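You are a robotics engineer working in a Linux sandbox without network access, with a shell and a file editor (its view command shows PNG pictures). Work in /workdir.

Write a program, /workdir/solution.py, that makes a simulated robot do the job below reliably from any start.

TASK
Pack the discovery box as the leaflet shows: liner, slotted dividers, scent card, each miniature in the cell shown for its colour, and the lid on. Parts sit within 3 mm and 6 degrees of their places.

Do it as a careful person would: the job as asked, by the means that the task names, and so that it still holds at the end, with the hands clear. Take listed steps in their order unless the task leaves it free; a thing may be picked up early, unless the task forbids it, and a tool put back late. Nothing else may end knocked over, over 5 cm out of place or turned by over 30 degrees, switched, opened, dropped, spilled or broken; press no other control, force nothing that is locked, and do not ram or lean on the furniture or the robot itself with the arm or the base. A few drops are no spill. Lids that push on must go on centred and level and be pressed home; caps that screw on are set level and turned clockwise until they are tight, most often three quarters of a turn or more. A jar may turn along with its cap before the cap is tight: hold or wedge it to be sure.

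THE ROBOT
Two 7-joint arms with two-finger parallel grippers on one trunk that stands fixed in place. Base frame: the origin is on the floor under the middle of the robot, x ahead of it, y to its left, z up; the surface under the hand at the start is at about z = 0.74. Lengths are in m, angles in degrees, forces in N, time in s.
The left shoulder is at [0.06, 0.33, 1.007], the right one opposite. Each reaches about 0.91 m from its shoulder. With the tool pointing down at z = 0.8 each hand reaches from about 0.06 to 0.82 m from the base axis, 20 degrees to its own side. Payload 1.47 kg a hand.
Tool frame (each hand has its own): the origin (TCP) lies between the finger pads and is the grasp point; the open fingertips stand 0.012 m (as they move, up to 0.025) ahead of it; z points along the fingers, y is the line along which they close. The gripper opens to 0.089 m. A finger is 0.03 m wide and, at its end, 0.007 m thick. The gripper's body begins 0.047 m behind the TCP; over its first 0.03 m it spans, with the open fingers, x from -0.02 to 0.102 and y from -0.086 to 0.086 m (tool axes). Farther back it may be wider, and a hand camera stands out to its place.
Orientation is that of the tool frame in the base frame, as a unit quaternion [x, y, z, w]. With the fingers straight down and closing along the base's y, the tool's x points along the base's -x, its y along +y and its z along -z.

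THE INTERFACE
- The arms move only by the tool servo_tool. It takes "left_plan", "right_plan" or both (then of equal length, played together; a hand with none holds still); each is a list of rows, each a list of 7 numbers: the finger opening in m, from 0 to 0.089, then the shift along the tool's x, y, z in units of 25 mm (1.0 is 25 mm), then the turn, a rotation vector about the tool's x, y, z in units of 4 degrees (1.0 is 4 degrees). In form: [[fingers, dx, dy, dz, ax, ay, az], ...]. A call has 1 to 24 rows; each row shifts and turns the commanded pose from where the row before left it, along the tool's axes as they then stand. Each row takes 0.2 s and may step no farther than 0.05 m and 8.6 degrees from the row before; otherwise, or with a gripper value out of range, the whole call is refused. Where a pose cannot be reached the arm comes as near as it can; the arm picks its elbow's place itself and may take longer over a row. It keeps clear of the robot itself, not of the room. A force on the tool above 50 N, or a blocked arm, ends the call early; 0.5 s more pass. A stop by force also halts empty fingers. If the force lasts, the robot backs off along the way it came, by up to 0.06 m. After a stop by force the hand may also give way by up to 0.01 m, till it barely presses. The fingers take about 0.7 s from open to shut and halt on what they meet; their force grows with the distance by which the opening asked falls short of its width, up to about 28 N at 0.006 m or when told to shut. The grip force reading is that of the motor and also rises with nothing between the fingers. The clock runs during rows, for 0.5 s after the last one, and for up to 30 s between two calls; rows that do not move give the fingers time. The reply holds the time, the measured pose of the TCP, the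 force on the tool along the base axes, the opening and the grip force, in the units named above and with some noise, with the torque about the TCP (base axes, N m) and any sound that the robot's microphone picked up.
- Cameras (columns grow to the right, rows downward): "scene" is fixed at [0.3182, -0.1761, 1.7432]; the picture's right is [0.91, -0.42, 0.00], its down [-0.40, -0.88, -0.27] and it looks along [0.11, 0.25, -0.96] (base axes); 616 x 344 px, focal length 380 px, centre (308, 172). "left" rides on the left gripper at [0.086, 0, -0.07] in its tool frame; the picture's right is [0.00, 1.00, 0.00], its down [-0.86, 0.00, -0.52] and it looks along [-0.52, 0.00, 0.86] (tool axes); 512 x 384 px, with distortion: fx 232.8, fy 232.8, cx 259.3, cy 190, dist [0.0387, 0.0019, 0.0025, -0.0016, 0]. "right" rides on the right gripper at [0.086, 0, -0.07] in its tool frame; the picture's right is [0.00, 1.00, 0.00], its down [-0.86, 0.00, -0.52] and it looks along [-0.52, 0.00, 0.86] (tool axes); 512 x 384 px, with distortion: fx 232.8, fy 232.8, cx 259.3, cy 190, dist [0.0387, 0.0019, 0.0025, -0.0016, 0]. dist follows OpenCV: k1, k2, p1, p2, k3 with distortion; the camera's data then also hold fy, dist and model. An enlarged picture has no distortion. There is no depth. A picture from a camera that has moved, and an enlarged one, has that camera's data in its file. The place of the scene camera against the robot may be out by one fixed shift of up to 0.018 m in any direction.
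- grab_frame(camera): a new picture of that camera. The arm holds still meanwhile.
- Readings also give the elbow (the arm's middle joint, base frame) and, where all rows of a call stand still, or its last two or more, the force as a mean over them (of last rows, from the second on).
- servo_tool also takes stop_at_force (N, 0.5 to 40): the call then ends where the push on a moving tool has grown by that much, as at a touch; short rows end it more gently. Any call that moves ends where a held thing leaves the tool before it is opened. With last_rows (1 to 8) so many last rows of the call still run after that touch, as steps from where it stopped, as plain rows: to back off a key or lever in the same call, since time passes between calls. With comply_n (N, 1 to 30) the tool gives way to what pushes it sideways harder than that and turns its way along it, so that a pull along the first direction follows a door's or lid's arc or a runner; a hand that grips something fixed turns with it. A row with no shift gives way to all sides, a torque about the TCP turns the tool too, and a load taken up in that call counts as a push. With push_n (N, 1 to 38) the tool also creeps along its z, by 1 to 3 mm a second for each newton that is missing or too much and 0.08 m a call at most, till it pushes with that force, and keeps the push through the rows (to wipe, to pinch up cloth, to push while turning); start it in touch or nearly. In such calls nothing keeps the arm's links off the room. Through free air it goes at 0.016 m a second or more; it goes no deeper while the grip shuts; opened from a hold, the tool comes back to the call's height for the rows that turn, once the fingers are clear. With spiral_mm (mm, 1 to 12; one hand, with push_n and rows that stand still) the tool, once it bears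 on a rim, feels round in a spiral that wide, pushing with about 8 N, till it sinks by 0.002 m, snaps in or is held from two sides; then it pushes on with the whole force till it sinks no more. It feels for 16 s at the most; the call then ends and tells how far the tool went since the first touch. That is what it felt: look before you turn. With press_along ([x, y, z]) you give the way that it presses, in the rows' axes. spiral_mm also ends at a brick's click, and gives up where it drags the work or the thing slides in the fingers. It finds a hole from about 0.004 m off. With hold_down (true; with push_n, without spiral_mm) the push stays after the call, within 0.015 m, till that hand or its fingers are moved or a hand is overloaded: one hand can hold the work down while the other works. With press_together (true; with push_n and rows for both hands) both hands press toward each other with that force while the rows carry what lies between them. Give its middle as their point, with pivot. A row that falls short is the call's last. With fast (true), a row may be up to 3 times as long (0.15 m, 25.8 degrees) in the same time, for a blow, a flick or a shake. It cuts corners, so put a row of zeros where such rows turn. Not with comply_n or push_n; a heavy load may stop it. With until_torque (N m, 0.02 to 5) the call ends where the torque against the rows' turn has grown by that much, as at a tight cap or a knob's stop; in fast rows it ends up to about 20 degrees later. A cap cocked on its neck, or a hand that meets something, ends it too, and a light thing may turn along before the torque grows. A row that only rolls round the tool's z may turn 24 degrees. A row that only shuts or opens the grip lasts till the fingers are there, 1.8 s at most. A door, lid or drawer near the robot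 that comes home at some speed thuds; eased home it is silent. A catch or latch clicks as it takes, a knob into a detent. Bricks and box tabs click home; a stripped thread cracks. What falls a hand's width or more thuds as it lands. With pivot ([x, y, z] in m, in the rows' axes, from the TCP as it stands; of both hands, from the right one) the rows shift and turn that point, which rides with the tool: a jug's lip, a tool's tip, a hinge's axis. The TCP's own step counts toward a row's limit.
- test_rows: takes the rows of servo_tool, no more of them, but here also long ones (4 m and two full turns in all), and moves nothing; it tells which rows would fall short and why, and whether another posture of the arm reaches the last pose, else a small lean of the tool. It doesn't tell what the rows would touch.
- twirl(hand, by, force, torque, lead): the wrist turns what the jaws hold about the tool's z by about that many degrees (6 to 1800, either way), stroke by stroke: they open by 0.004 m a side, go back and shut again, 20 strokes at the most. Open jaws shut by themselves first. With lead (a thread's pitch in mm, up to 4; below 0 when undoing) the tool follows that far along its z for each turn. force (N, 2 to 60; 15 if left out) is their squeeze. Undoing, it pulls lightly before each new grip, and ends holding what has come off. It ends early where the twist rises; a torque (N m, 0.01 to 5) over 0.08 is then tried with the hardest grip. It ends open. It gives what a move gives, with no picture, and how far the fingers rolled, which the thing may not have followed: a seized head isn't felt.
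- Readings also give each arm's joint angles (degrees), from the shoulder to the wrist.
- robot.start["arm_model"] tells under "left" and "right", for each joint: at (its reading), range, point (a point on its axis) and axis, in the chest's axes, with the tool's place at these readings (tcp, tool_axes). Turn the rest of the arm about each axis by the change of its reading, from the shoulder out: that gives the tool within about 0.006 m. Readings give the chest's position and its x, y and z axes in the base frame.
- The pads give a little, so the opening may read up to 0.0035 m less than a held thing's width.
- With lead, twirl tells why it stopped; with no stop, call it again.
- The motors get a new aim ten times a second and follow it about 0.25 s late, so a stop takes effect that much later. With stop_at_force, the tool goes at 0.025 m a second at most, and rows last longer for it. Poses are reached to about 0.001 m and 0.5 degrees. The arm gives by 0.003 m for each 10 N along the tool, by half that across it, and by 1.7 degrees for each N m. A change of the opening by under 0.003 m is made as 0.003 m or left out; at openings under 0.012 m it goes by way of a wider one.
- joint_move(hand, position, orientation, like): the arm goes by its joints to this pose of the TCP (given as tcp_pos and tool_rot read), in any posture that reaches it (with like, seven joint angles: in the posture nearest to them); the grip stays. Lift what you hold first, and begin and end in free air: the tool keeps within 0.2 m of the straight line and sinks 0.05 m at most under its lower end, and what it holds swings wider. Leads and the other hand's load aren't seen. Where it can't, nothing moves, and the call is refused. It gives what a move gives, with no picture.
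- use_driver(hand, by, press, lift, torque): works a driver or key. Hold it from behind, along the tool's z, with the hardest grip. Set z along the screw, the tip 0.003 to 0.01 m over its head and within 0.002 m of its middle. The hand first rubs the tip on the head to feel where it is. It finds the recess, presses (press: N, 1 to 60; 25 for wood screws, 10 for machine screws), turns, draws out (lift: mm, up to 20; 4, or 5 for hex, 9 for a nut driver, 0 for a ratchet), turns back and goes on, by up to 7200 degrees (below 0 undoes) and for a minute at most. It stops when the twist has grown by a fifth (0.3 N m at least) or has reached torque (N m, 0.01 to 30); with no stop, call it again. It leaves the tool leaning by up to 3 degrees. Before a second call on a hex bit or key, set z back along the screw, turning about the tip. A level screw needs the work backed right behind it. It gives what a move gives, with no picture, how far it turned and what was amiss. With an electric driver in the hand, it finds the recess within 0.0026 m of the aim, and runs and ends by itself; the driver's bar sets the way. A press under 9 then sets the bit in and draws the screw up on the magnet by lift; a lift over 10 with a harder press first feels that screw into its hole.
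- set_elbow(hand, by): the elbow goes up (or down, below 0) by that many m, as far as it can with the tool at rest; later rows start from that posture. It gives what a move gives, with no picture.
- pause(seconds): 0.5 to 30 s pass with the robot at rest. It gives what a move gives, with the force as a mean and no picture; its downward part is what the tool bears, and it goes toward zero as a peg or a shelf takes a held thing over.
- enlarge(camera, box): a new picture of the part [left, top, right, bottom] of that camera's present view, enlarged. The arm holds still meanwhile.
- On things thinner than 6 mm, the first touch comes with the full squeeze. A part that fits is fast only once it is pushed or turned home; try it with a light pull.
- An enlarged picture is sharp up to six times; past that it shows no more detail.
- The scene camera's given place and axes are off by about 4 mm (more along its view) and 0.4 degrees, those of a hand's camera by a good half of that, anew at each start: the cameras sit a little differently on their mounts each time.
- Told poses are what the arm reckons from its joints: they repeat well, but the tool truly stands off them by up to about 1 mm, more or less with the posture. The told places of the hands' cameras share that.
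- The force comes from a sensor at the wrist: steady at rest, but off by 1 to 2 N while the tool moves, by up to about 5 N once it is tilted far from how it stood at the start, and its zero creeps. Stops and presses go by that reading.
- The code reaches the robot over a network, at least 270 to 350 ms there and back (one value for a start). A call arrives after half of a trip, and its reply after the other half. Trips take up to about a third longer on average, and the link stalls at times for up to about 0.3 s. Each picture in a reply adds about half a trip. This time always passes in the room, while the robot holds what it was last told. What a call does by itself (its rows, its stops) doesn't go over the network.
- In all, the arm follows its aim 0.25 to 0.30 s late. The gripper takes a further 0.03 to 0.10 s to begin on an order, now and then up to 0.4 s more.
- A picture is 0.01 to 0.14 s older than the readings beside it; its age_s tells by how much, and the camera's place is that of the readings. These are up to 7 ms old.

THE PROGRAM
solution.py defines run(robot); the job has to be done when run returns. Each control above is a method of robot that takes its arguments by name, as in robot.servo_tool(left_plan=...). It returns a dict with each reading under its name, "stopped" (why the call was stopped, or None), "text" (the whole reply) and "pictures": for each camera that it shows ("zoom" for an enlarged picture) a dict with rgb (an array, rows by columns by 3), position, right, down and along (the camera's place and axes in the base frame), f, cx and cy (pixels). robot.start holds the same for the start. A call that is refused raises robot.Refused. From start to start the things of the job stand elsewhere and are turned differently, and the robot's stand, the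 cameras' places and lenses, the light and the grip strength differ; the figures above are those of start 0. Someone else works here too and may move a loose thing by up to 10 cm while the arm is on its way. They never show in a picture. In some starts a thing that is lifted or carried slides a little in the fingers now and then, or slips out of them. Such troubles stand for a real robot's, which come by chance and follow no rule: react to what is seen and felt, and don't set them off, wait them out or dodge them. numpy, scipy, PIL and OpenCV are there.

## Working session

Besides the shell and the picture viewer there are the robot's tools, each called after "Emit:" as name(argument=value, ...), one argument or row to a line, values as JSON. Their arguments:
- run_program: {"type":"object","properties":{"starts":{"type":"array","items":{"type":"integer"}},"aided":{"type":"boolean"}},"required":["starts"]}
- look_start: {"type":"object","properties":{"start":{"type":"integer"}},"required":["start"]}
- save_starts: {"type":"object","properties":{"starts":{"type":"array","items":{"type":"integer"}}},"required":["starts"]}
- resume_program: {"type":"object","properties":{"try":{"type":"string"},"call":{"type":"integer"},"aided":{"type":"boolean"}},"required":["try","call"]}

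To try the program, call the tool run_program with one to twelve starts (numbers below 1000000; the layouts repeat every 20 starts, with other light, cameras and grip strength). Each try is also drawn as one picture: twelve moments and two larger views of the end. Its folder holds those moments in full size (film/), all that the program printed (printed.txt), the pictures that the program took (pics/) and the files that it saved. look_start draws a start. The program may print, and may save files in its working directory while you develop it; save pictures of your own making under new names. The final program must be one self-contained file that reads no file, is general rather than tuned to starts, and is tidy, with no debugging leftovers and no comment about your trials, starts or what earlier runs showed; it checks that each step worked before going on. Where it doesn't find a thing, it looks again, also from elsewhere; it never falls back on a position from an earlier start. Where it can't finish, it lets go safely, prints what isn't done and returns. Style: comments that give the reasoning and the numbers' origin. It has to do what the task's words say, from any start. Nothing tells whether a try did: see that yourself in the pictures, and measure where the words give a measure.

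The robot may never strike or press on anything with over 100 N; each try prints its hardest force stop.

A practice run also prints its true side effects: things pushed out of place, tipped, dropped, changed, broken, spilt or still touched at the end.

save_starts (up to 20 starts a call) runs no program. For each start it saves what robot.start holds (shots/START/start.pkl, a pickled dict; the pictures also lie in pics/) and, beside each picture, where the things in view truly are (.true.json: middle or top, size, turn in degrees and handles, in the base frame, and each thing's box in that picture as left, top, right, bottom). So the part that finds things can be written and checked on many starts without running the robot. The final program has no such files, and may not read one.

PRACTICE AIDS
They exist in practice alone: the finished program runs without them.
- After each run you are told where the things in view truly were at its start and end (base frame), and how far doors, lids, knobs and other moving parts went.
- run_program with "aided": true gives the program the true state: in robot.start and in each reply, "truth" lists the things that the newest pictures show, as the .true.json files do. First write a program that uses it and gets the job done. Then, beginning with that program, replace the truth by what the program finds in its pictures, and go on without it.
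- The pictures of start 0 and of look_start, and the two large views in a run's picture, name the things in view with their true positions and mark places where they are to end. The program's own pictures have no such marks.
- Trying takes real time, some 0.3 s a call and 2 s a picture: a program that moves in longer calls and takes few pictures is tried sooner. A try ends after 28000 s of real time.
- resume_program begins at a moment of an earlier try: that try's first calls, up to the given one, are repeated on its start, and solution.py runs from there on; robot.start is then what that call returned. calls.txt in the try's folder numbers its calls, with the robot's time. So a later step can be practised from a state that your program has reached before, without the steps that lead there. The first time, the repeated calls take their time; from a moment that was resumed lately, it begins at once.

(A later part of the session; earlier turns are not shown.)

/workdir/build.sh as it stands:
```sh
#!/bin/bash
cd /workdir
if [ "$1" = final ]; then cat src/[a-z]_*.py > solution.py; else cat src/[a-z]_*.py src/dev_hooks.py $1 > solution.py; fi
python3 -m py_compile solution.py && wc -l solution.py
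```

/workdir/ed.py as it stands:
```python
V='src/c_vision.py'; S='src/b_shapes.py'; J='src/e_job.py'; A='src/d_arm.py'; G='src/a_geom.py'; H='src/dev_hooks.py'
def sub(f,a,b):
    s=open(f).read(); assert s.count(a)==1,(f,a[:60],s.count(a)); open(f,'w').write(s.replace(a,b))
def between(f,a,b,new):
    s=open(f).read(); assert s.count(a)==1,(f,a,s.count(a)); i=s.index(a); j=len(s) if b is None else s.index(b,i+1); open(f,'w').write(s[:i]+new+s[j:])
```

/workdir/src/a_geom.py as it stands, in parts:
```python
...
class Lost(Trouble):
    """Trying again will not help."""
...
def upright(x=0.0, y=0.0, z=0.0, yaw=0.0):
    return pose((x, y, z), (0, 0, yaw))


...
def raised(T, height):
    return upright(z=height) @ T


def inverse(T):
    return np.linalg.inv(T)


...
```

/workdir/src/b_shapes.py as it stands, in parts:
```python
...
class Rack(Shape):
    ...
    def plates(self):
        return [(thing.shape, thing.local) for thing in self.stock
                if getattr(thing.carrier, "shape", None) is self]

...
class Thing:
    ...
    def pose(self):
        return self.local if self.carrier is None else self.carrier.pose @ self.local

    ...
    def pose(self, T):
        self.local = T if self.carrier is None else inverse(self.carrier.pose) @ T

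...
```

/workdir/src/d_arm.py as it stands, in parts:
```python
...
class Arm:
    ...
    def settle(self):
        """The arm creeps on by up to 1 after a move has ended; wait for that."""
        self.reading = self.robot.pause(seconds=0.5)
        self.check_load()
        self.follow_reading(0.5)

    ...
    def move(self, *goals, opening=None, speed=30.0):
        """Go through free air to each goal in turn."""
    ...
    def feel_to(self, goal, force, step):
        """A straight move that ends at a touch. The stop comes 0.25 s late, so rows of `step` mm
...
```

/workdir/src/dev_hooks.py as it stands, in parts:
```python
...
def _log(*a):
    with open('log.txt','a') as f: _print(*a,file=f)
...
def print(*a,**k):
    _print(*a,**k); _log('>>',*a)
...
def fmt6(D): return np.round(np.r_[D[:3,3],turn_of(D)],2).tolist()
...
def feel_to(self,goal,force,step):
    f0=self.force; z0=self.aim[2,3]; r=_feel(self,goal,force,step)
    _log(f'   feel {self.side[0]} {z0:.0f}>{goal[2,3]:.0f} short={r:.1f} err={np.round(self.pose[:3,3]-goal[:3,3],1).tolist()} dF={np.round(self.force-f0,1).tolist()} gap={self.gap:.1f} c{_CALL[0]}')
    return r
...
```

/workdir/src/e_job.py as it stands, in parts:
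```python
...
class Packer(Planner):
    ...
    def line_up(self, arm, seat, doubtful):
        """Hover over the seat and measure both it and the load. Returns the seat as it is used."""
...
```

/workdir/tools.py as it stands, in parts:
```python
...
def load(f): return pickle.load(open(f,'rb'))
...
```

```bash
cd /workdir && cat > linertest.py <<'E'


# ======================= practice: liner gripped too high, job ends after the first divider
_S={'n':0}
_pick=Packer.pick
def pick(self,arm,thing,grip):
    if thing is self.liner:
        rng=_S.setdefault('rng',np.random.default_rng(int(abs(self.box.pose[0,3])*1000)))
        d=[rng.choice([6,12,11.5]),rng.choice([0,6]),0][min(_S['n'],2)]; _S['n']+=1
        print(f'SLIDE {thing.name} {d:.1f}'); real=thing.pose; thing.pose=raised(thing.pose,d)
        try: return _pick(self,arm,thing,grip)
        finally: thing.taken_from=real
    return _pick(self,arm,thing,grip)
Packer.pick=pick
_pack=Packer.pack
def pack(self,thing,seat):
    if thing is self.plates[1]: raise Lost('test ends')
    return _pack(self,thing,seat)
Packer.pack=pack
Packer.unpacked=lambda self:[]
E
./build.sh linertest.py
```

```text
2296 solution.py
```

Emit:
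run_program(
  starts=[615,602,603,612,607,600],
)

```text
start 615: the program ran to its end; ended at 390 s after 126 calls; force stops 0; side effects: none; picture: runs/028_start615/film.png
truly, at the start (base frame, m): discovery box middle [0.534, -0.142, 0.757], turned 158.0 degrees; grooved liner middle [0.692, 0.238, 0.76], turned 95.0 degrees; black divider middle [0.369, 0.231, 0.77], turned -96.0 degrees; yellow divider middle [0.429, 0.225, 0.77], turned -96.0 degrees; black divider middle [0.399, 0.228, 0.77], turned -96.0 degrees; yellow divider middle [0.459, 0.221, 0.77], turned -96.0 degrees; scent card middle [0.488, 0.218, 0.773], turned -96.0 degrees; red miniature middle [0.485, 0.035, 0.77], turned 132.0 degrees; orange miniature middle [0.567, -0.474, 0.768], turned 99.0 degrees; yellow miniature middle [0.574, -0.292, 0.768], turned 63.0 degrees; green miniature middle [0.543, -0.409, 0.768], turned 82.0 degrees; teal miniature middle [0.332, -0.06, 0.768], turned 117.0 degrees; blue miniature middle [0.356, -0.134, 0.768], turned -27.0 degrees; purple miniature middle [0.468, -0.321, 0.768], turned 76.0 degrees; pink miniature middle [0.385, 0.087, 0.768], turned 169.0 degrees; white miniature middle [0.744, -0.352, 0.768], turned 144.0 degrees
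truly, at the end (base frame, m): discovery box middle [0.534, -0.142, 0.757], turned 159.0 degrees; grooved liner middle [0.535, -0.143, 0.766], turned -21.0 degrees; black divider middle [0.54, -0.13, 0.764], turned -21.0 degrees; yellow divider middle [0.43, 0.225, 0.77], turned -97.0 degrees; black divider middle [0.4, 0.228, 0.77], turned -97.0 degrees; yellow divider middle [0.46, 0.221, 0.77], turned -96.0 degrees; scent card middle [0.49, 0.218, 0.773], turned -96.0 degrees; red miniature middle [0.485, 0.035, 0.77], turned 132.0 degrees; orange miniature middle [0.567, -0.474, 0.768], turned 99.0 degrees; yellow miniature middle [0.574, -0.292, 0.768], turned 63.0 degrees; green miniature middle [0.543, -0.409, 0.768], turned 82.0 degrees; teal miniature middle [0.332, -0.06, 0.768], turned 117.0 degrees; blue miniature middle [0.356, -0.134, 0.768], turned -27.0 degrees; purple miniature middle [0.468, -0.321, 0.768], turned 76.0 degrees; pink miniature middle [0.385, 0.087, 0.768], turned 169.0 degrees; white miniature middle [0.744, -0.352, 0.768], turned 144.0 degrees
SLIDE liner 12.0
Trouble: the liner does not sit in the fingers as it should.
SLIDE liner 0.0
Not done: test ends.

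start 602: the program ran to its end; ended at 320 s after 112 calls; force stops 0; side effects: none; picture: runs/028_start602/film.png
truly, at the start (base frame, m): discovery box middle [0.672, 0.069, 0.757], turned -47.0 degrees; grooved liner middle [0.681, 0.294, 0.76], turned 178.0 degrees; black divider middle [0.387, 0.3, 0.77], turned -94.0 degrees; yellow divider middle [0.447, 0.297, 0.77], turned -94.0 degrees; black divider middle [0.417, 0.298, 0.77], turned -94.0 degrees; yellow divider middle [0.477, 0.295, 0.77], turned -94.0 degrees; scent card middle [0.507, 0.293, 0.773], turned -94.0 degrees; red miniature middle [0.881, -0.165, 0.768], turned -71.0 degrees; orange miniature middle [0.403, -0.234, 0.768], turned -30.0 degrees; yellow miniature middle [0.462, -0.003, 0.768], turned -49.0 degrees; green miniature middle [0.678, -0.338, 0.768], turned 115.0 degrees; teal miniature middle [0.456, -0.142, 0.768], turned -1.0 degrees; blue miniature middle [0.576, -0.359, 0.768], turned 50.0 degrees; purple miniature middle [0.648, -0.136, 0.768], turned -104.0 degrees; pink miniature middle [0.403, -0.122, 0.768], turned -165.0 degrees; white miniature middle [0.562, -0.265, 0.768], turned -18.0 degrees
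truly, at the end (base frame, m): discovery box middle [0.67, 0.071, 0.757], turned -47.0 degrees; grooved liner middle [0.67, 0.071, 0.766], turned 133.0 degrees; black divider middle [0.661, 0.062, 0.764], turned -47.0 degrees; yellow divider middle [0.446, 0.296, 0.77], turned -94.0 degrees; black divider middle [0.416, 0.299, 0.77], turned -94.0 degrees; yellow divider middle [0.476, 0.294, 0.77], turned -94.0 degrees; scent card middle [0.506, 0.292, 0.773], turned -94.0 degrees; red miniature middle [0.881, -0.165, 0.768], turned -71.0 degrees; orange miniature middle [0.403, -0.234, 0.768], turned -30.0 degrees; yellow miniature middle [0.462, -0.003, 0.768], turned -49.0 degrees; green miniature middle [0.678, -0.338, 0.768], turned 115.0 degrees; teal miniature middle [0.456, -0.142, 0.768], turned -1.0 degrees; blue miniature middle [0.576, -0.359, 0.768], turned 50.0 degrees; purple miniature middle [0.648, -0.136, 0.768], turned -104.0 degrees; pink miniature middle [0.403, -0.122, 0.768], turned -165.0 degrees; white miniature middle [0.562, -0.265, 0.768], turned -18.0 degrees
SLIDE liner 11.5
Trouble: the liner does not sit in the fingers as it should.
SLIDE liner 6.0
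Not done: test ends.

start 603: the program ran to its end; ended at 353 s after 121 calls; force stops 0; side effects: none; picture: runs/028_start603/film.png
truly, at the start (base frame, m): discovery box middle [0.572, -0.037, 0.757], turned 138.0 degrees; grooved liner middle [0.668, 0.187, 0.76], turned -140.0 degrees; black divider middle [0.402, 0.175, 0.77], turned -109.0 degrees; yellow divider middle [0.459, 0.156, 0.77], turned -109.0 degrees; black divider middle [0.43, 0.165, 0.77], turned -109.0 degrees; yellow divider middle [0.487, 0.146, 0.77], turned -109.0 degrees; scent card middle [0.516, 0.136, 0.773], turned -109.0 degrees; red miniature middle [0.422, -0.176, 0.768], turned -175.0 degrees; orange miniature middle [0.731, -0.235, 0.768], turned -120.0 degrees; yellow miniature middle [0.628, -0.172, 0.768], turned 116.0 degrees; green miniature middle [0.725, -0.141, 0.768], turned -12.0 degrees; teal miniature middle [0.496, -0.179, 0.768], turned 16.0 degrees; blue miniature middle [0.717, -0.043, 0.768], turned 46.0 degrees; purple miniature middle [0.451, 0.003, 0.768], turned -41.0 degrees; pink miniature middle [0.624, -0.391, 0.768], turned 115.0 degrees; white miniature middle [0.498, -0.424, 0.768], turned 65.0 degrees
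truly, at the end (base frame, m): discovery box middle [0.572, -0.037, 0.757], turned 138.0 degrees; grooved liner middle [0.572, -0.038, 0.766], turned -42.0 degrees; black divider middle [0.581, -0.028, 0.764], turned -42.0 degrees; yellow divider middle [0.459, 0.155, 0.77], turned -109.0 degrees; black divider middle [0.431, 0.165, 0.77], turned -109.0 degrees; yellow divider middle [0.487, 0.146, 0.77], turned -109.0 degrees; scent card middle [0.516, 0.136, 0.773], turned -109.0 degrees; red miniature middle [0.422, -0.176, 0.768], turned -175.0 degrees; orange miniature middle [0.731, -0.235, 0.768], turned -120.0 degrees; yellow miniature middle [0.628, -0.172, 0.768], turned 116.0 degrees; green miniature middle [0.725, -0.141, 0.768], turned -12.0 degrees; teal miniature middle [0.496, -0.179, 0.768], turned 16.0 degrees; blue miniature middle [0.717, -0.043, 0.768], turned 46.0 degrees; purple miniature middle [0.451, 0.003, 0.768], turned -41.0 degrees; pink miniature middle [0.624, -0.391, 0.768], turned 115.0 degrees; white miniature middle [0.498, -0.424, 0.768], turned 65.0 degrees
Trouble: the leaflet could not be read.
SLIDE liner 12.0
Trouble: the liner does not sit in the fingers as it should.
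SLIDE liner 6.0
Not done: test ends.

start 612: the program ran to its end; ended at 305 s after 99 calls; force stops 0; side effects: none; picture: runs/028_start612/film.png
truly, at the start (base frame, m): discovery box middle [0.631, 0.295, 0.755], turned -56.0 degrees; grooved liner middle [0.383, 0.04, 0.761], turned 117.0 degrees; black divider middle [0.375, 0.32, 0.77], turned -112.0 degrees; yellow divider middle [0.431, 0.297, 0.77], turned -112.0 degrees; black divider middle [0.403, 0.309, 0.77], turned -112.0 degrees; yellow divider middle [0.459, 0.286, 0.77], turned -112.0 degrees; scent card middle [0.487, 0.275, 0.773], turned -112.0 degrees; red miniature middle [0.413, -0.334, 0.768], turned 95.0 degrees; orange miniature middle [0.681, -0.127, 0.768], turned -3.0 degrees; yellow miniature middle [0.581, -0.219, 0.768], turned 70.0 degrees; green miniature middle [0.773, -0.186, 0.768], turned 41.0 degrees; teal miniature middle [0.433, -0.274, 0.768], turned -92.0 degrees; blue miniature middle [0.586, -0.157, 0.768], turned -68.0 degrees; purple miniature middle [0.684, -0.026, 0.768], turned 130.0 degrees; pink miniature middle [0.689, -0.338, 0.768], turned -45.0 degrees; white miniature middle [0.633, -0.26, 0.768], turned 0.0 degrees
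truly, at the end (base frame, m): discovery box middle [0.631, 0.295, 0.755], turned -57.0 degrees; grooved liner middle [0.631, 0.295, 0.764], turned 123.0 degrees; black divider middle [0.62, 0.287, 0.762], turned -57.0 degrees; yellow divider middle [0.431, 0.298, 0.77], turned -112.0 degrees; black divider middle [0.403, 0.309, 0.77], turned -112.0 degrees; yellow divider middle [0.458, 0.286, 0.77], turned -112.0 degrees; scent card middle [0.486, 0.275, 0.773], turned -112.0 degrees; red miniature middle [0.413, -0.334, 0.768], turned 95.0 degrees; orange miniature middle [0.681, -0.127, 0.768], turned -3.0 degrees; yellow miniature middle [0.581, -0.219, 0.768], turned 70.0 degrees; green miniature middle [0.773, -0.186, 0.768], turned 41.0 degrees; teal miniature middle [0.433, -0.274, 0.768], turned -92.0 degrees; blue miniature middle [0.586, -0.157, 0.768], turned -68.0 degrees; purple miniature middle [0.684, -0.026, 0.768], turned 130.0 degrees; pink miniature middle [0.689, -0.338, 0.768], turned -45.0 degrees; white miniature middle [0.633, -0.26, 0.768], turned 0.0 degrees
SLIDE liner 6.0
Not done: test ends.

start 607: the program ran to its end; ended at 309 s after 108 calls; force stops 0; side effects: none; picture: runs/028_start607/film.png
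truly, at the start (base frame, m): discovery box middle [0.411, 0.072, 0.756], turned -112.0 degrees; grooved liner middle [0.579, 0.312, 0.76], turned -75.0 degrees; black divider middle [0.329, 0.281, 0.77], turned -91.0 degrees; yellow divider middle [0.389, 0.279, 0.77], turned -91.0 degrees; black divider middle [0.359, 0.28, 0.77], turned -91.0 degrees; yellow divider middle [0.419, 0.279, 0.77], turned -91.0 degrees; scent card middle [0.449, 0.278, 0.773], turned -91.0 degrees; red miniature middle [0.525, 0.088, 0.77], turned -179.0 degrees; orange miniature middle [0.598, 0.152, 0.77], turned 122.0 degrees; yellow miniature middle [0.688, 0.167, 0.768], turned -38.0 degrees; green miniature middle [0.747, -0.194, 0.768], turned 79.0 degrees; teal miniature middle [0.426, -0.275, 0.768], turned -50.0 degrees; blue miniature middle [0.392, -0.21, 0.768], turned -149.0 degrees; purple miniature middle [0.541, 0.166, 0.77], turned -24.0 degrees; pink miniature middle [0.628, -0.014, 0.769], turned 21.0 degrees; white miniature middle [0.696, 0.09, 0.768], turned 6.0 degrees
truly, at the end (base frame, m): discovery box middle [0.411, 0.072, 0.756], turned -112.0 degrees; grooved liner middle [0.411, 0.072, 0.765], turned -112.0 degrees; black divider middle [0.424, 0.067, 0.763], turned -112.0 degrees; yellow divider middle [0.389, 0.279, 0.77], turned -91.0 degrees; black divider middle [0.359, 0.28, 0.77], turned -91.0 degrees; yellow divider middle [0.418, 0.279, 0.77], turned -91.0 degrees; scent card middle [0.448, 0.278, 0.773], turned -91.0 degrees; red miniature middle [0.525, 0.088, 0.77], turned -179.0 degrees; orange miniature middle [0.598, 0.152, 0.77], turned 122.0 degrees; yellow miniature middle [0.688, 0.167, 0.768], turned -38.0 degrees; green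 miniature middle [0.747, -0.194, 0.768], turned 79.0 degrees; teal miniature middle [0.426, -0.275, 0.768], turned -50.0 degrees; blue miniature middle [0.392, -0.21, 0.768], turned -149.0 degrees; purple miniature middle [0.541, 0.166, 0.77], turned -24.0 degrees; pink miniature middle [0.628, -0.014, 0.769], turned 21.0 degrees; white miniature middle [0.696, 0.09, 0.768], turned 6.0 degrees
SLIDE liner 12.0
Trouble: the liner does not sit in the fingers as it should.
SLIDE liner 6.0
Not done: test ends.

start 600: the program ran to its end; ended at 448 s after 149 calls; force stops 0; side effects: none; picture: runs/028_start600/film.png
truly, at the start (base frame, m): discovery box middle [0.648, 0.092, 0.757], turned -172.0 degrees; grooved liner middle [0.612, 0.28, 0.76], turned -10.0 degrees; black divider middle [0.363, 0.309, 0.77], turned -104.0 degrees; yellow divider middle [0.421, 0.294, 0.77], turned -104.0 degrees; black divider middle [0.392, 0.302, 0.77], turned -104.0 degrees; yellow divider middle [0.45, 0.287, 0.77], turned -104.0 degrees; scent card middle [0.479, 0.28, 0.773], turned -104.0 degrees; red miniature middle [0.516, 0.017, 0.77], turned 99.0 degrees; orange miniature middle [0.541, -0.157, 0.768], turned -18.0 degrees; yellow miniature middle [0.485, -0.199, 0.768], turned -111.0 degrees; green miniature middle [0.592, -0.338, 0.768], turned 66.0 degrees; teal miniature middle [0.721, -0.145, 0.768], turned 131.0 degrees; blue miniature middle [0.534, -0.074, 0.768], turned -143.0 degrees; purple miniature middle [0.48, -0.317, 0.768], turned -172.0 degrees; pink miniature middle [0.531, 0.112, 0.77], turned 87.0 degrees; white miniature middle [0.431, -0.247, 0.768], turned 133.0 degrees
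truly, at the end (base frame, m): discovery box middle [0.648, 0.095, 0.757], turned -172.0 degrees; grooved liner middle [0.649, 0.095, 0.778], turned 8.0 degrees; black divider middle [0.425, 0.096, 0.759], turned 150.0 degrees; yellow divider middle [0.421, 0.294, 0.77], turned -104.0 degrees; black divider middle [0.392, 0.302, 0.77], turned -104.0 degrees; yellow divider middle [0.45, 0.287, 0.77], turned -104.0 degrees; scent card middle [0.479, 0.28, 0.773], turned -104.0 degrees; red miniature middle [0.516, 0.017, 0.77], turned 99.0 degrees; orange miniature middle [0.541, -0.157, 0.768], turned -18.0 degrees; yellow miniature middle [0.485, -0.199, 0.768], turned -111.0 degrees; green miniature middle [0.592, -0.338, 0.768], turned 66.0 degrees; teal miniature middle [0.721, -0.145, 0.768], turned 131.0 degrees; blue miniature middle [0.534, -0.074, 0.768], turned -143.0 degrees; purple miniature middle [0.48, -0.317, 0.768], turned -172.0 degrees; pink miniature middle [0.531, 0.112, 0.77], turned 87.0 degrees; white miniature middle [0.431, -0.247, 0.768], turned 133.0 degrees
SLIDE liner 12.0
Trouble: the liner does not sit in the fingers as it should.
SLIDE liner 6.0
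The liner is not where it was; looking for it.
The liner is not where it was; looking for it.
The liner is not where it was; looking for it.
The liner is not where it was; looking for it.
The liner is not where it was; looking for it.
Not done: the liner was not found.
```

```bash
cd /workdir && grep -n "" runs/028_start600/log.txt | sed -n '/pack liner/,$p' | cut -c1-170 | head -90; grep -h "feel\|press\|Liner m" runs/028_start615/log.txt | sed -n 3,32p | cut -c1-150
```

```text
33:pack liner  c56
34:locate liner  c56
35:   spot Liner  0.95 [612.3 277.4 740.0 yaw -9.8 tilt 0.0]
36:   fit007 Liner m=1.00 n=226 [612.1 276.9 740.8 yaw -9.8 tilt 0.2] d=[-0.13, -0.55, -0.16, -0.21, -0.09, -0.01] 
37:   plan left span 6.0 tool [603.3 226.3 787.6 yaw 170.2 tilt 0.2] effort 0.1 place None 0s
38:>> SLIDE liner 12.0
39:pick left liner  c58 j=[57, 46, -70, 92, 45, 75, -51] [637.5 266.0 912.8 yaw 149.7 tilt 0.3]
40:   feel l 834>800 short=0.0 err=[0.5, -0.0, 0.1] dF=[-0.3, 0.0, -0.1] gap=15.1 c60
41:   feel l 800>820 short=0.0 err=[0.1, -0.4, -0.5] dF=[0.1, -0.3, -0.8] gap=6.1 c62
42:line_up left  c62 j=[65, 52, -68, 104, 54, 64, -32] [603.4 225.9 819.1 yaw 170.1 tilt 0.3]
43:   fit008 Box m=0.96 n=206 [647.2 92.6 742.9 yaw 8.6 tilt 1.7] d=[-0.05, 0.57, 0.28, 0.33, 0.13, -0.02] 
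44:   fit009 Liner m=0.76 n=42 [610.8 83.2 811.0 yaw 8.8 tilt 3.0] d=[2.45, 0.14, 1.75, -0.07, -1.69, 0.02] 
45:   fit010 Liner m=0.70 n=78 [611.2 84.1 809.3 yaw 9.2 tilt 1.9] d=[2.78, -0.75, 3.14, -0.35, -0.48, -0.32] 
46:   fit011 Liner m=1.00 n=100 [608.2 84.0 801.3 yaw 9.1 tilt 1.3] d=[-0.36, -1.11, 11.36, -0.18, 0.02, -0.29] 
47:>> Trouble: the liner does not sit in the fingers as it should.
48:put_aside left c67 j=[88, 49, -80, 109, 52, 71, -2] [532.9 118.0 869.2 yaw -171.3 tilt 1.5]
49:set_down left  c67 j=[88, 49, -80, 109, 52, 71, -2] [532.9 118.0 869.2 yaw -171.3 tilt 1.5]
50:   feel l 868>814 short=0.0 err=[1.0, 0.3, -0.0] dF=[0.0, -0.1, 0.3] gap=6.1 c69
51:   feel l 814>790 short=9.6 err=[1.3, 1.0, 9.6] dF=[-0.2, 0.3, 1.3] gap=6.1 c70
52:locate liner  c72
53:   spot Liner  0.93 [608.5 254.5 740.0 yaw -30.0 tilt 0.0]
54:   fit012 Liner m=1.00 n=226 [607.4 253.9 741.0 yaw -30.3 tilt 0.2] d=[-0.66, -1.06, -0.01, -0.19, -0.16, -0.26] 
55:   plan left span 6.0 tool [581.4 209.6 787.8 yaw 149.7 tilt 0.2] effort 0.0 place None 0s
56:>> SLIDE liner 6.0
57:pick left liner  c74 j=[59, 44, -68, 93, 42, 73, -47] [631.5 242.2 912.0 yaw 150.0 tilt 0.2]
58:   feel l 835>794 short=0.0 err=[-0.0, -1.0, 0.1] dF=[0.0, 0.2, -0.7] gap=14.7 c76
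59:   feel l 794>814 short=0.0 err=[-0.0, -0.5, -0.3] dF=[0.0, 0.0, -0.4] gap=6.1 c78
60:line_up left  c78 j=[68, 46, -65, 109, 50, 59, -50] [581.4 209.1 813.5 yaw 149.6 tilt 0.4]
61:   fit013 Box m=0.97 n=208 [647.1 92.5 742.7 yaw 8.7 tilt 1.7] d=[-0.13, -0.07, -0.27, 0.11, 0.01, 0.01] 
62:   fit014 Liner m=0.79 n=39 [609.5 83.3 812.4 yaw 8.6 tilt 2.5] d=[1.36, -0.08, 0.63, 0.01, -0.78, -0.09] 
63:   fit015 Liner m=0.99 n=84 [607.7 83.3 807.5 yaw 9.0 tilt 2.1] d=[-0.18, -0.65, 5.04, -0.56, -0.24, -0.45] 
64:   fit016 Liner m=1.00 n=84 [607.5 83.8 806.9 yaw 8.8 tilt 1.9] d=[-0.48, -0.92, 6.01, -0.14, -0.11, -0.33] 
65:   feel l 834>818 short=0.0 err=[-0.5, -0.4, -0.0] dF=[-0.3, -0.8, 2.6] gap=6.3 c87
66:   feel l 818>802 short=0.0 err=[0.2, -1.2, 3.1] dF=[-0.5, -1.8, 3.0] gap=6.7 c88
67:   feel l 802>798 short=6.2 err=[0.4, -0.6, 6.2] dF=[0.4, 1.9, -4.1] gap=6.7 c89
68:   feel l 804>798 short=6.2 err=[0.9, 0.4, 6.3] dF=[0.5, -0.2, 0.3] gap=6.7 c90
69:press left liner  c92 j=[57, 65, -61, 64, 53, 80, 12] [658.1 38.2 834.3 yaw -171.6 tilt 1.7]
70:   feel l 829>804 short=8.2 err=[-0.7, 0.3, 8.2] dF=[0.7, -0.1, 0.0] gap=0.0 c94
71:   feel l 825>804 short=0.0 err=[0.4, -0.7, 4.5] dF=[-1.5, 0.3, 7.1] gap=0.0 c97
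72:pack first black divider  c98
73:locate rack  c98
74:   spot Rack  1.54 [422.0 298.0 740.0 yaw -104.0 tilt 0.0]
75:   fit017 Rack m=0.98 n=465 [421.5 295.0 741.0 yaw -103.8 tilt 0.4] d=[3.04, 0.19, 0.01, 0.36, -0.16, 0.19] 
76:   fit018 Plate m=0.97 n=92 [362.8 309.6 752.6 yaw -103.9 tilt 0.2] d=[-0.1, -0.27, -0.09, -0.49, 0.05, -0.08] 
77:   plan left span 2 tool [362.9 309.6 792.0 yaw -103.9 tilt 0.2] effort 0.6 place None 0s
78:pick left first black divider  c100 j=[107, 35, -108, 136, 38, 63, -24] [451.9 291.7 903.3 yaw -179.9 tilt 0.5]
79:   feel l 834>792 short=0.0 err=[0.1, -0.4, 0.3] dF=[0.1, 0.0, 0.2] gap=10.7 c102
80:   feel l 792>812 short=0.0 err=[0.7, -0.7, 0.9] dF=[0.2, -0.2, -0.2] gap=2.1 c104
81:line_up left  c104 j=[110, 59, -102, 156, 66, 66, 32] [363.6 308.9 812.9 yaw -103.8 tilt 0.1]
82:   fit019 Liner m=0.47 n=195 [647.0 91.5 746.1 yaw 8.2 tilt 1.8] d=[-0.31, 1.97, -0.11, -0.1, 0.09, -0.49] 
83:locate liner  c107
84:   spot Liner  0.60 [652.1 106.1 740.0 yaw 6.7 tilt 0.0]
85:   fit020 Liner m=0.55 n=214 [652.4 103.7 746.4 yaw 5.3 tilt 2.4] d=[-0.02, -2.43, 1.93, 1.47, -1.96, -1.33] 
86:>> The liner is not where it was; looking for it.
87:   spot Liner  0.74 [655.1 103.1 740.0 yaw 4.0 tilt 0.0]
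88:   spot Liner  0.66 [657.6 87.6 740.0 yaw 6.0 tilt 0.0]
89:   fit021 Liner m=0.61 n=226 [658.3 88.4 745.1 yaw 7.5 tilt 1.4] d=[0.74, 0.76, 0.61, 1.11, 0.86, 1.56] 
90:>> The liner is not where it was; looking for it.
91:   spot Liner  0.75 [654.6 102.6 740.0 yaw 4.0 tilt 0.0]
92:   joint_move [-13.9, -39.4, -0.5, 135.6, -0.2, 84.0, -14.3] [0.3298, -0.4, 1.0598] c120
93:   spot Liner  0.58 [653.1 105.1 740.0 yaw 6.0 tilt 0.0]
94:   fit022 Liner m=0.56 n=214 [651.9 102.4 746.7 yaw 5.7 tilt 2.0] d=[-1.44, -2.57, 2.19, 1.02, -1.67, -0.32] 
95:>> The liner is not where it was; looking for it.
96:overview  c124
97:   spot Liner  0.78 [654.0 92.0 740.0 yaw 8.0 tilt 0.0]
98:   spot Liner  0.70 [658.5 88.5 740.0 yaw 6.0 tilt 0.0]
99:   fit023 Liner m=0.63 n=226 [657.2 89.4 747.5 yaw 7.6 tilt 1.4] d=[-1.15, 1.04, 2.99, 0.91, 0.99, 1.58] 
100:>> The liner is not where it was; looking for it.
101:   spot Liner  0.74 [653.5 103.5 740.0 yaw 4.0 tilt 0.0]
102:   spot Liner  0.56 [652.0 104.0 740.0 yaw 6.0 tilt 0.0]
103:   fit024 Liner m=0.54 n=214 [652.1 102.6 746.5 yaw 5.6 tilt 2.2] d=[-0.09, -1.39, 2.0, 1.29, -1.8, -0.38] 
104:>> The liner is not where it was; looking for it.
105:   spot Liner  0.74 [655.0 103.0 740.0 yaw 4.0 tilt 0.0]
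106:>> Not done: the liner was not found.
107:put_aside left c140 j=[115, 49, -148, 134, 24, 91, -42] [331.1 401.1 1059.9 yaw -179.9 tilt 0.3]
108:set_down left  c140 j=[115, 49, -148, 134, 24, 91, -42] [331.1 401.1 1059.9 yaw -179.9 tilt 0.3]
109:   feel l 850>796 short=0.0 err=[-0.3, -0.3, 0.9] dF=[0.0, 0.0, 0.1] gap=2.1 c143
110:   feel l 796>772 short=10.6 err=[-0.3, -0.4, 10.6] dF=[-0.3, 0.1, 0.3] gap=2.1 c144
111:   joint_move [-14.1, -39.6, -0.4, 135.8, -0.1, 83.8, -14.2] [0.3298, 0.3996, 1.06] c148
112:real 342s cpu 28s
   feel l 835>799 short=0.0 err=[0.3, -0.6, -0.3] dF=[0.0, 0.2, -0.2] gap=15.1 c70
   feel l 799>819 short=0.0 err=[0.2, -0.2, -0.5] dF=[0.1, -0.5, -1.2] gap=5.9 c72
   fit008 Liner m=0.73 n=41 [498.7 -131.1 809.7 yaw -21.8 tilt 1.6] d=[3.36, -0.57, 1.22, -0.11, -1.74, 0.24] 
   fit009 Liner m=0.55 n=71 [499.0 -131.1 810.0 yaw -22.0 tilt 1.6] d=[3.46, -0.72, 0.88, -0.14, -1.76, 0.45] 
   fit010 Liner m=0.97 n=110 [495.5 -129.8 795.2 yaw -22.0 tilt 1.3] d=[-1.41, -0.92, 15.51, -0.4, 0.5, 0.46] 
   feel l 872>818 short=0.0 err=[0.2, -0.4, 0.0] dF=[0.3, -0.4, 0.1] gap=5.9 c81
   feel l 818>794 short=5.0 err=[-0.1, -1.0, 5.0] dF=[-0.1, 0.0, 1.1] gap=5.9 c82
   fit011 Liner m=1.00 n=214 [696.8 239.0 740.8 yaw 94.9 tilt 0.2] d=[-0.3, -0.8, -0.23, -0.03, -0.19, 0.17] 
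   feel l 835>787 short=0.0 err=[-0.6, -0.4, -0.4] dF=[0.7, -0.4, 0.0] gap=14.3 c88
   feel l 787>807 short=0.0 err=[-0.4, 0.6, -0.7] dF=[-0.3, 0.3, -1.3] gap=5.9 c90
   fit013 Liner m=1.00 n=35 [496.0 -128.9 811.6 yaw -21.5 tilt 0.2] d=[-0.12, -0.4, -0.1, -0.04, 0.1, -0.06] 
   feel l 828>812 short=0.0 err=[-0.2, -0.3, -0.8] dF=[0.0, 0.1, -0.2] gap=5.9 c98
   feel l 812>798 short=0.0 err=[0.6, 0.1, -0.6] dF=[0.2, -0.3, -0.1] gap=5.9 c99
press left liner  c101 j=[68, 62, -39, 55, 35, 74, 14] [514.8 -192.6 826.9 yaw 158.4 tilt 0.6]
   feel l 827>804 short=4.9 err=[-0.1, -0.7, 4.9] dF=[0.2, -0.3, 1.5] gap=0.0 c103
   feel l 834>792 short=0.0 err=[1.5, 0.4, -0.6] dF=[0.0, 0.3, -0.2] gap=11.1 c108
   feel l 792>812 short=0.0 err=[1.0, 0.4, -0.5] dF=[0.5, 0.2, -0.1] gap=1.9 c110
   fit016 Liner m=1.00 n=195 [533.9 -145.3 747.0 yaw -21.2 tilt 0.2] d=[0.54, -0.79, 0.84, -0.14, -0.06, 0.44] 
   feel l 836>820 short=0.0 err=[0.1, 0.0, 0.4] dF=[-0.2, 0.3, 0.4] gap=1.9 c118
   feel l 820>790 short=0.0 err=[0.1, 0.1, -0.2] dF=[0.4, -0.6, -0.4] gap=1.9 c119
   feel l 790>780 short=5.8 err=[-0.2, -0.3, 5.8] dF=[-0.8, 0.6, 1.5] gap=1.9 c120
   fit018 Liner m=0.98 n=107 [533.9 -145.6 746.9 yaw -21.0 tilt 0.2] d=[0.1, -0.21, -0.08, -0.02, -0.03, 0.17] 
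```

```bash
cd /workdir && sed -n 84,92p runs/028_start600/calls.txt | cut -c1-400; python3 - <<'E'
from ed import *
sub(H,"f0=self.force; z0","f0=self.force; q0=np.array(self.reading[self.side+'_torque']); z0")
sub(H," gap={self.gap:.1f} c"," dQ={np.round((np.array(self.reading[self.side+'_torque'])-q0)@self.pose[:3,:3],2).tolist()} gap={self.gap:.1f} c")
E
cat > linertest2.py <<'E'


# ======================= practice: liner offset on purpose
_S={'n':0}
_pick=Packer.pick
def pick(self,arm,thing,grip):
    if thing is self.liner and int(abs(self.box.pose[0,3])*10)%2:
        print('SLIDE 6'); real=thing.pose; thing.pose=raised(thing.pose,6)
    return _pick(self,arm,thing,grip)
Packer.pick=pick
def insert(self,arm,seat):
    thing,shape=arm.load,arm.load.shape
    for nudge in ((0,0),(0,1.5),(0,-1.5),(1.5,0),(-1.5,0),(0,0)):
        turned=self.line_up(arm,seat,False); home=self.base.pose@turned@inverse(thing.local)@upright(*nudge); axis=self.base.pose[:3,2]
        _log('NUDGE',nudge,'liner in tool',fmt6(thing.local@pose((0,0,40))))
        arm.move(pose((shape.mouth+10)*axis)@home); arm.settle()
        arm.feel_to(pose((shape.mouth+3)*axis)@home,4,0.8)
        arm.feel_to(pose((shape.mouth-4)*axis)@home,4,0.8)
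        arm.feel_to(pose((shape.mouth+10)*axis)@home,10,4)
    raise Lost('test ends')
Packer.insert=insert
Packer.unpacked=lambda self:[]
E
./build.sh linertest2.py
```

```text
84 239.7 s servo_tool
85 240.9 s servo_tool
86 242.2 s pause
87 247.3 s servo_tool
88 250.0 s servo_tool
89 252.1 s servo_tool
90 254.6 s servo_tool
91 255.9 s servo_tool
92 257.3 s servo_tool
2298 solution.py
```

Emit:
run_program(
  starts=[600,615,602],
)

```text
start 600: the program ran to its end; ended at 397 s after 146 calls; force stops 0; side effects: none; picture: runs/029_start600/film.png
truly, at the start (base frame, m): discovery box middle [0.648, 0.092, 0.757], turned -172.0 degrees; grooved liner middle [0.612, 0.28, 0.76], turned -10.0 degrees; black divider middle [0.363, 0.309, 0.77], turned -104.0 degrees; yellow divider middle [0.421, 0.294, 0.77], turned -104.0 degrees; black divider middle [0.392, 0.302, 0.77], turned -104.0 degrees; yellow divider middle [0.45, 0.287, 0.77], turned -104.0 degrees; scent card middle [0.479, 0.28, 0.773], turned -104.0 degrees; red miniature middle [0.516, 0.017, 0.77], turned 99.0 degrees; orange miniature middle [0.541, -0.157, 0.768], turned -18.0 degrees; yellow miniature middle [0.485, -0.199, 0.768], turned -111.0 degrees; green miniature middle [0.592, -0.338, 0.768], turned 66.0 degrees; teal miniature middle [0.721, -0.145, 0.768], turned 131.0 degrees; blue miniature middle [0.534, -0.074, 0.768], turned -143.0 degrees; purple miniature middle [0.48, -0.317, 0.768], turned -172.0 degrees; pink miniature middle [0.531, 0.112, 0.77], turned 87.0 degrees; white miniature middle [0.431, -0.247, 0.768], turned 133.0 degrees
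truly, at the end (base frame, m): discovery box middle [0.648, 0.091, 0.757], turned -171.0 degrees; grooved liner middle [0.609, 0.26, 0.76], turned -31.0 degrees; black divider middle [0.363, 0.309, 0.77], turned -104.0 degrees; yellow divider middle [0.421, 0.294, 0.77], turned -104.0 degrees; black divider middle [0.392, 0.302, 0.77], turned -104.0 degrees; yellow divider middle [0.45, 0.287, 0.77], turned -104.0 degrees; scent card middle [0.479, 0.28, 0.773], turned -104.0 degrees; red miniature middle [0.516, 0.017, 0.77], turned 99.0 degrees; orange miniature middle [0.541, -0.157, 0.768], turned -18.0 degrees; yellow miniature middle [0.485, -0.199, 0.768], turned -111.0 degrees; green miniature middle [0.592, -0.338, 0.768], turned 66.0 degrees; teal miniature middle [0.721, -0.145, 0.768], turned 131.0 degrees; blue miniature middle [0.534, -0.074, 0.768], turned -143.0 degrees; purple miniature middle [0.48, -0.317, 0.768], turned -172.0 degrees; pink miniature middle [0.531, 0.112, 0.77], turned 87.0 degrees; white miniature middle [0.431, -0.247, 0.768], turned 133.0 degrees
SLIDE 6
Trouble: the fingers missed the liner.
SLIDE 6
Not done: test ends.

start 615: the program ran to its end; ended at 375 s after 135 calls; force stops 0; side effects: none; picture: runs/029_start615/film.png
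truly, at the start (base frame, m): discovery box middle [0.534, -0.142, 0.757], turned 158.0 degrees; grooved liner middle [0.692, 0.238, 0.76], turned 95.0 degrees; black divider middle [0.369, 0.231, 0.77], turned -96.0 degrees; yellow divider middle [0.429, 0.225, 0.77], turned -96.0 degrees; black divider middle [0.399, 0.228, 0.77], turned -96.0 degrees; yellow divider middle [0.459, 0.221, 0.77], turned -96.0 degrees; scent card middle [0.488, 0.218, 0.773], turned -96.0 degrees; red miniature middle [0.485, 0.035, 0.77], turned 132.0 degrees; orange miniature middle [0.567, -0.474, 0.768], turned 99.0 degrees; yellow miniature middle [0.574, -0.292, 0.768], turned 63.0 degrees; green miniature middle [0.543, -0.409, 0.768], turned 82.0 degrees; teal miniature middle [0.332, -0.06, 0.768], turned 117.0 degrees; blue miniature middle [0.356, -0.134, 0.768], turned -27.0 degrees; purple miniature middle [0.468, -0.321, 0.768], turned 76.0 degrees; pink miniature middle [0.385, 0.087, 0.768], turned 169.0 degrees; white miniature middle [0.744, -0.352, 0.768], turned 144.0 degrees
truly, at the end (base frame, m): discovery box middle [0.532, -0.138, 0.757], turned 158.0 degrees; grooved liner middle [0.693, 0.238, 0.76], turned 95.0 degrees; black divider middle [0.369, 0.231, 0.77], turned -96.0 degrees; yellow divider middle [0.429, 0.225, 0.77], turned -96.0 degrees; black divider middle [0.399, 0.228, 0.77], turned -96.0 degrees; yellow divider middle [0.459, 0.221, 0.77], turned -96.0 degrees; scent card middle [0.488, 0.218, 0.773], turned -96.0 degrees; red miniature middle [0.485, 0.035, 0.77], turned 132.0 degrees; orange miniature middle [0.567, -0.474, 0.768], turned 99.0 degrees; yellow miniature middle [0.574, -0.292, 0.768], turned 63.0 degrees; green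 miniature middle [0.543, -0.409, 0.768], turned 82.0 degrees; teal miniature middle [0.332, -0.06, 0.768], turned 117.0 degrees; blue miniature middle [0.356, -0.134, 0.768], turned -27.0 degrees; purple miniature middle [0.468, -0.321, 0.768], turned 76.0 degrees; pink miniature middle [0.385, 0.087, 0.768], turned 169.0 degrees; white miniature middle [0.744, -0.352, 0.768], turned 144.0 degrees
SLIDE 6
Not done: test ends.

start 602: the program ran to its end; ended at 301 s after 116 calls; force stops 0; side effects: none; picture: runs/029_start602/film.png
truly, at the start (base frame, m): discovery box middle [0.672, 0.069, 0.757], turned -47.0 degrees; grooved liner middle [0.681, 0.294, 0.76], turned 178.0 degrees; black divider middle [0.387, 0.3, 0.77], turned -94.0 degrees; yellow divider middle [0.447, 0.297, 0.77], turned -94.0 degrees; black divider middle [0.417, 0.298, 0.77], turned -94.0 degrees; yellow divider middle [0.477, 0.295, 0.77], turned -94.0 degrees; scent card middle [0.507, 0.293, 0.773], turned -94.0 degrees; red miniature middle [0.881, -0.165, 0.768], turned -71.0 degrees; orange miniature middle [0.403, -0.234, 0.768], turned -30.0 degrees; yellow miniature middle [0.462, -0.003, 0.768], turned -49.0 degrees; green miniature middle [0.678, -0.338, 0.768], turned 115.0 degrees; teal miniature middle [0.456, -0.142, 0.768], turned -1.0 degrees; blue miniature middle [0.576, -0.359, 0.768], turned 50.0 degrees; purple miniature middle [0.648, -0.136, 0.768], turned -104.0 degrees; pink miniature middle [0.403, -0.122, 0.768], turned -165.0 degrees; white miniature middle [0.562, -0.265, 0.768], turned -18.0 degrees
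truly, at the end (base frame, m): discovery box middle [0.669, 0.073, 0.757], turned -45.0 degrees; grooved liner middle [0.631, 0.27, 0.76], turned -150.0 degrees; black divider middle [0.387, 0.3, 0.77], turned -94.0 degrees; yellow divider middle [0.447, 0.297, 0.77], turned -94.0 degrees; black divider middle [0.417, 0.298, 0.77], turned -94.0 degrees; yellow divider middle [0.477, 0.295, 0.77], turned -94.0 degrees; scent card middle [0.507, 0.293, 0.773], turned -94.0 degrees; red miniature middle [0.881, -0.165, 0.768], turned -71.0 degrees; orange miniature middle [0.403, -0.234, 0.768], turned -30.0 degrees; yellow miniature middle [0.462, -0.003, 0.768], turned -49.0 degrees; green miniature middle [0.678, -0.338, 0.768], turned 115.0 degrees; teal miniature middle [0.456, -0.142, 0.768], turned -1.0 degrees; blue miniature middle [0.576, -0.359, 0.768], turned 50.0 degrees; purple miniature middle [0.648, -0.136, 0.768], turned -104.0 degrees; pink miniature middle [0.403, -0.122, 0.768], turned -165.0 degrees; white miniature middle [0.562, -0.265, 0.768], turned -18.0 degrees
SLIDE 6
Not done: test ends.
```

```bash
cd /workdir && for s in 600 615 602; do echo == $s; grep -A3 "NUDGE" runs/029_start$s/log.txt | grep -v "^--" | sed 's/ c[0-9]*$//; s/err=[^]]*]//' | cut -c1-130; done; grep -B8 "missed" runs/029_start600/log.txt | cut -c1-150
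```

```text
== 600
NUDGE (0, 0) liner in tool [-1.3, -52.4, 13.07, 179.41, -0.52, -0.14]
   feel l 835>828 short=0.0  dF=[-0.3, 0.2, -0.2] dQ=[-0.05, 0.03, -0.01] gap=6.1
   feel l 828>821 short=0.0  dF=[0.5, 0.2, 0.2] dQ=[-0.02, -0.07, 0.0] gap=6.1
   feel l 821>835 short=0.0  dF=[-0.3, -0.9, 0.0] dQ=[0.11, 0.07, -0.0] gap=6.1
NUDGE (0, 1.5) liner in tool [-1.18, -52.63, 13.35, 179.37, -0.58, 0.11]
   feel l 835>828 short=0.0  dF=[-0.4, 0.2, -0.4] dQ=[-0.04, 0.05, 0.0] gap=6.1
   feel l 828>821 short=4.9  dF=[0.6, 0.1, 1.7] dQ=[0.01, -0.11, 0.0] gap=6.1
   feel l 826>835 short=0.0  dF=[-0.2, 0.0, -1.4] dQ=[-0.02, 0.04, 0.01] gap=6.1
NUDGE (0, -1.5) liner in tool [-1.19, -52.91, 13.49, 179.32, -0.54, 0.16]
   feel l 835>828 short=0.0  dF=[0.3, 0.2, 0.0] dQ=[-0.02, -0.05, 0.0] gap=6.1
   feel l 828>821 short=0.0  dF=[-0.2, -1.2, 1.7] dQ=[0.17, 0.07, -0.01] gap=6.1
   feel l 821>835 short=0.0  dF=[0.2, 1.0, -1.7] dQ=[-0.14, -0.06, 0.01] gap=6.1
NUDGE (1.5, 0) liner in tool [-1.72, -52.56, 13.39, 179.41, -0.94, 0.11]
   feel l 835>828 short=0.0  dF=[-0.2, -0.4, 0.7] dQ=[0.07, 0.06, -0.0] gap=6.1
   feel l 828>821 short=7.1  dF=[-0.3, 0.5, 0.5] dQ=[-0.07, 0.01, -0.01] gap=6.1
   feel l 828>835 short=0.0  dF=[0.6, -0.6, -1.8] dQ=[0.09, -0.07, 0.02] gap=6.1
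NUDGE (-1.5, 0) liner in tool [-0.44, -52.73, 13.87, 179.3, -0.34, 0.65]
   feel l 835>828 short=0.0  dF=[0.4, 0.1, -0.4] dQ=[-0.02, -0.07, -0.01] gap=6.1
   feel l 828>821 short=0.0  dF=[0.0, -0.2, 0.4] dQ=[0.02, 0.04, 0.02] gap=6.1
   feel l 821>835 short=0.0  dF=[0.0, 0.0, -0.1] dQ=[-0.01, -0.03, -0.01] gap=6.1
NUDGE (0, 0) liner in tool [-0.24, -52.63, 13.86, 179.27, -0.05, 0.61]
   feel l 835>828 short=0.0  dF=[0.1, 0.2, -0.2] dQ=[-0.04, -0.01, 0.02] gap=6.1
   feel l 828>821 short=0.0  dF=[0.0, 0.0, -0.3] dQ=[0.02, -0.01, -0.02] gap=6.1
   feel l 821>835 short=0.0  dF=[-0.2, -0.2, 0.4] dQ=[0.02, 0.03, 0.01] gap=6.1
== 615
NUDGE (0, 0) liner in tool [2.26, -51.73, 7.68, 179.96, 0.0, 1.8]
   feel l 830>823 short=0.0  dF=[0.1, -0.5, 0.0] dQ=[0.04, 0.0, 0.01] gap=5.9
   feel l 823>816 short=0.0  dF=[0.0, 0.0, 0.2] dQ=[0.01, -0.05, -0.01] gap=5.9
   feel l 816>830 short=0.0  dF=[-0.1, 0.5, -0.2] dQ=[-0.07, 0.06, 0.01] gap=5.9
NUDGE (0, 1.5) liner in tool [2.41, -51.63, 7.48, -179.98, 0.03, -1.75]
   feel l 830>823 short=3.5  dF=[0.7, -0.4, 1.6] dQ=[0.02, -0.11, 0.0] gap=5.9
   feel l 826>816 short=9.6  dF=[-0.2, 0.1, -0.1] dQ=[0.01, 0.03, -0.0] gap=5.9
   feel l 825>830 short=0.0  dF=[-0.3, 0.2, -1.2] dQ=[-0.01, 0.05, -0.01] gap=5.9
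NUDGE (0, -1.5) liner in tool [2.25, -51.73, 7.45, -179.96, 0.23, -1.7]
   feel l 830>823 short=0.0  dF=[0.9, -1.2, 1.5] dQ=[0.13, -0.01, 0.04] gap=5.9
   feel l 823>816 short=0.0  dF=[-1.0, -0.2, 0.2] dQ=[0.01, 0.01, -0.02] gap=6.5
   feel l 816>830 short=0.0  dF=[0.3, 1.0, -1.9] dQ=[-0.11, -0.04, -0.01] gap=5.9
NUDGE (1.5, 0) liner in tool [1.91, -51.83, 7.35, -179.92, 0.57, -1.6]
   feel l 830>822 short=0.0  dF=[0.0, -0.1, 0.3] dQ=[0.02, -0.01, 0.0] gap=5.9
   feel l 822>815 short=0.0  dF=[0.1, 0.1, -0.2] dQ=[-0.02, -0.0, -0.01] gap=5.9
   feel l 815>829 short=0.0  dF=[0.0, -0.1, -0.1] dQ=[0.01, -0.0, 0.0] gap=5.9
NUDGE (-1.5, 0) liner in tool [2.05, -51.81, 7.4, -179.95, 0.37, -1.62]
   feel l 830>822 short=3.8  dF=[0.2, -0.2, 1.5] dQ=[-0.01, -0.09, -0.02] gap=5.9
   feel l 826>815 short=10.5  dF=[0.1, -0.6, 0.0] dQ=[0.0, 0.01, -0.01] gap=5.9
   feel l 826>829 short=0.0  dF=[-0.2, 0.5, -1.4] dQ=[0.03, 0.05, 0.03] gap=5.9
NUDGE (0, 0) liner in tool [1.99, -51.8, 7.37, -179.96, 0.28, -1.53]
   feel l 830>823 short=0.0  dF=[0.2, 0.0, 0.1] dQ=[-0.05, -0.02, -0.0] gap=5.9
   feel l 823>816 short=0.0  dF=[-0.2, -0.2, 0.1] dQ=[0.04, -0.01, -0.01] gap=5.9
   feel l 816>830 short=0.0  dF=[-0.1, 0.0, -0.4] dQ=[-0.0, 0.02, 0.01] gap=5.9
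== 602
NUDGE (0, 0) liner in tool [1.2, 51.73, 7.99, 0.05, 179.37, 0.06]
   feel l 829>822 short=4.0  dF=[0.3, -0.2, 1.9] dQ=[-0.06, -0.08, -0.01] gap=6.0
   feel l 826>815 short=10.7  dF=[-0.4, -0.2, 0.0] dQ=[0.09, 0.03, 0.02] gap=6.0
   feel l 826>829 short=0.0  dF=[0.1, 0.4, -1.9] dQ=[-0.04, 0.06, -0.01] gap=6.0
NUDGE (0, 1.5) liner in tool [1.25, 51.85, 8.01, 0.02, 179.35, 0.08]
   feel l 831>824 short=1.5  dF=[0.8, 0.0, 1.4] dQ=[-0.09, 0.04, -0.0] gap=6.0
   feel l 825>817 short=0.0  dF=[1.2, 0.8, 1.6] dQ=[-0.22, -0.01, -0.09] gap=6.4
   feel l 817>831 short=0.0  dF=[-2.0, -0.3, -2.8] dQ=[0.26, 0.05, 0.09] gap=6.0
NUDGE (0, -1.5) liner in tool [0.82, 51.66, 7.87, -0.42, 179.42, -0.07]
   feel l 831>823 short=0.0  dF=[0.0, -0.1, 0.2] dQ=[-0.0, -0.01, 0.01] gap=6.0
   feel l 823>816 short=0.0  dF=[-0.2, -0.1, 0.0] dQ=[-0.01, 0.04, 0.0] gap=6.0
   feel l 816>830 short=0.0  dF=[0.1, 0.1, -0.2] dQ=[0.04, -0.02, -0.0] gap=6.0
NUDGE (1.5, 0) liner in tool [1.23, 51.74, 8.04, -0.25, 179.26, -0.01]
   feel l 831>824 short=0.0  dF=[-0.1, 0.3, 0.1] dQ=[-0.06, 0.03, 0.02] gap=6.0
   feel l 824>817 short=0.0  dF=[0.4, -0.4, -0.2] dQ=[0.02, -0.08, -0.01] gap=6.0
   feel l 817>831 short=0.0  dF=[-0.1, 0.0, -0.1] dQ=[0.02, 0.02, 0.0] gap=6.0
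NUDGE (-1.5, 0) liner in tool [1.35, 51.74, 8.07, 0.03, 179.28, 0.06]
   feel l 831>824 short=0.0  dF=[0.1, -0.2, 3.6] dQ=[-0.04, -0.2, -0.01] gap=6.0
   feel l 824>817 short=9.1  dF=[0.6, 0.4, -2.0] dQ=[0.04, 0.16, 0.04] gap=6.0
   feel l 826>831 short=0.0  dF=[-0.6, 0.3, -1.4] dQ=[-0.06, 0.06, -0.03] gap=6.0
NUDGE (0, 0) liner in tool [1.59, 51.63, 8.15, 0.35, 179.25, 0.13]
   feel l 830>824 short=0.0  dF=[0.4, -1.5, 3.1] dQ=[-0.1, -0.1, -0.08] gap=6.0
   feel l 824>817 short=0.0  dF=[-0.3, 1.6, -3.3] dQ=[0.09, 0.09, 0.07] gap=6.0
   feel l 817>831 short=0.0  dF=[0.1, 0.0, 0.0] dQ=[-0.01, 0.0, 0.01] gap=6.0
pack liner  c56
locate liner  c56
   spot Liner  0.94 [612.3 277.3 740.0 yaw -9.8 tilt 0.0]
   fit007 Liner m=1.00 n=226 [612.2 277.0 740.7 yaw -9.8 tilt 0.2] d=[-0.08, -0.33, -0.26, -0.17, -0.12, -0.02] 
   plan left span 6.0 tool [603.3 226.4 787.5 yaw 170.2 tilt 0.2] effort 0.1 place None 0s
>> SLIDE 6
pick left liner  c58 j=[56, 46, -69, 92, 44, 74, -50] [637.5 265.0 912.0 yaw 149.8 tilt 0.3]
   feel l 834>794 short=0.0 err=[0.6, 0.3, -0.7] dF=[0.3, 0.1, 0.2] dQ=[-0.02, -0.07, -0.0] gap=15.1 c60
>> Trouble: the fingers missed the liner.
```

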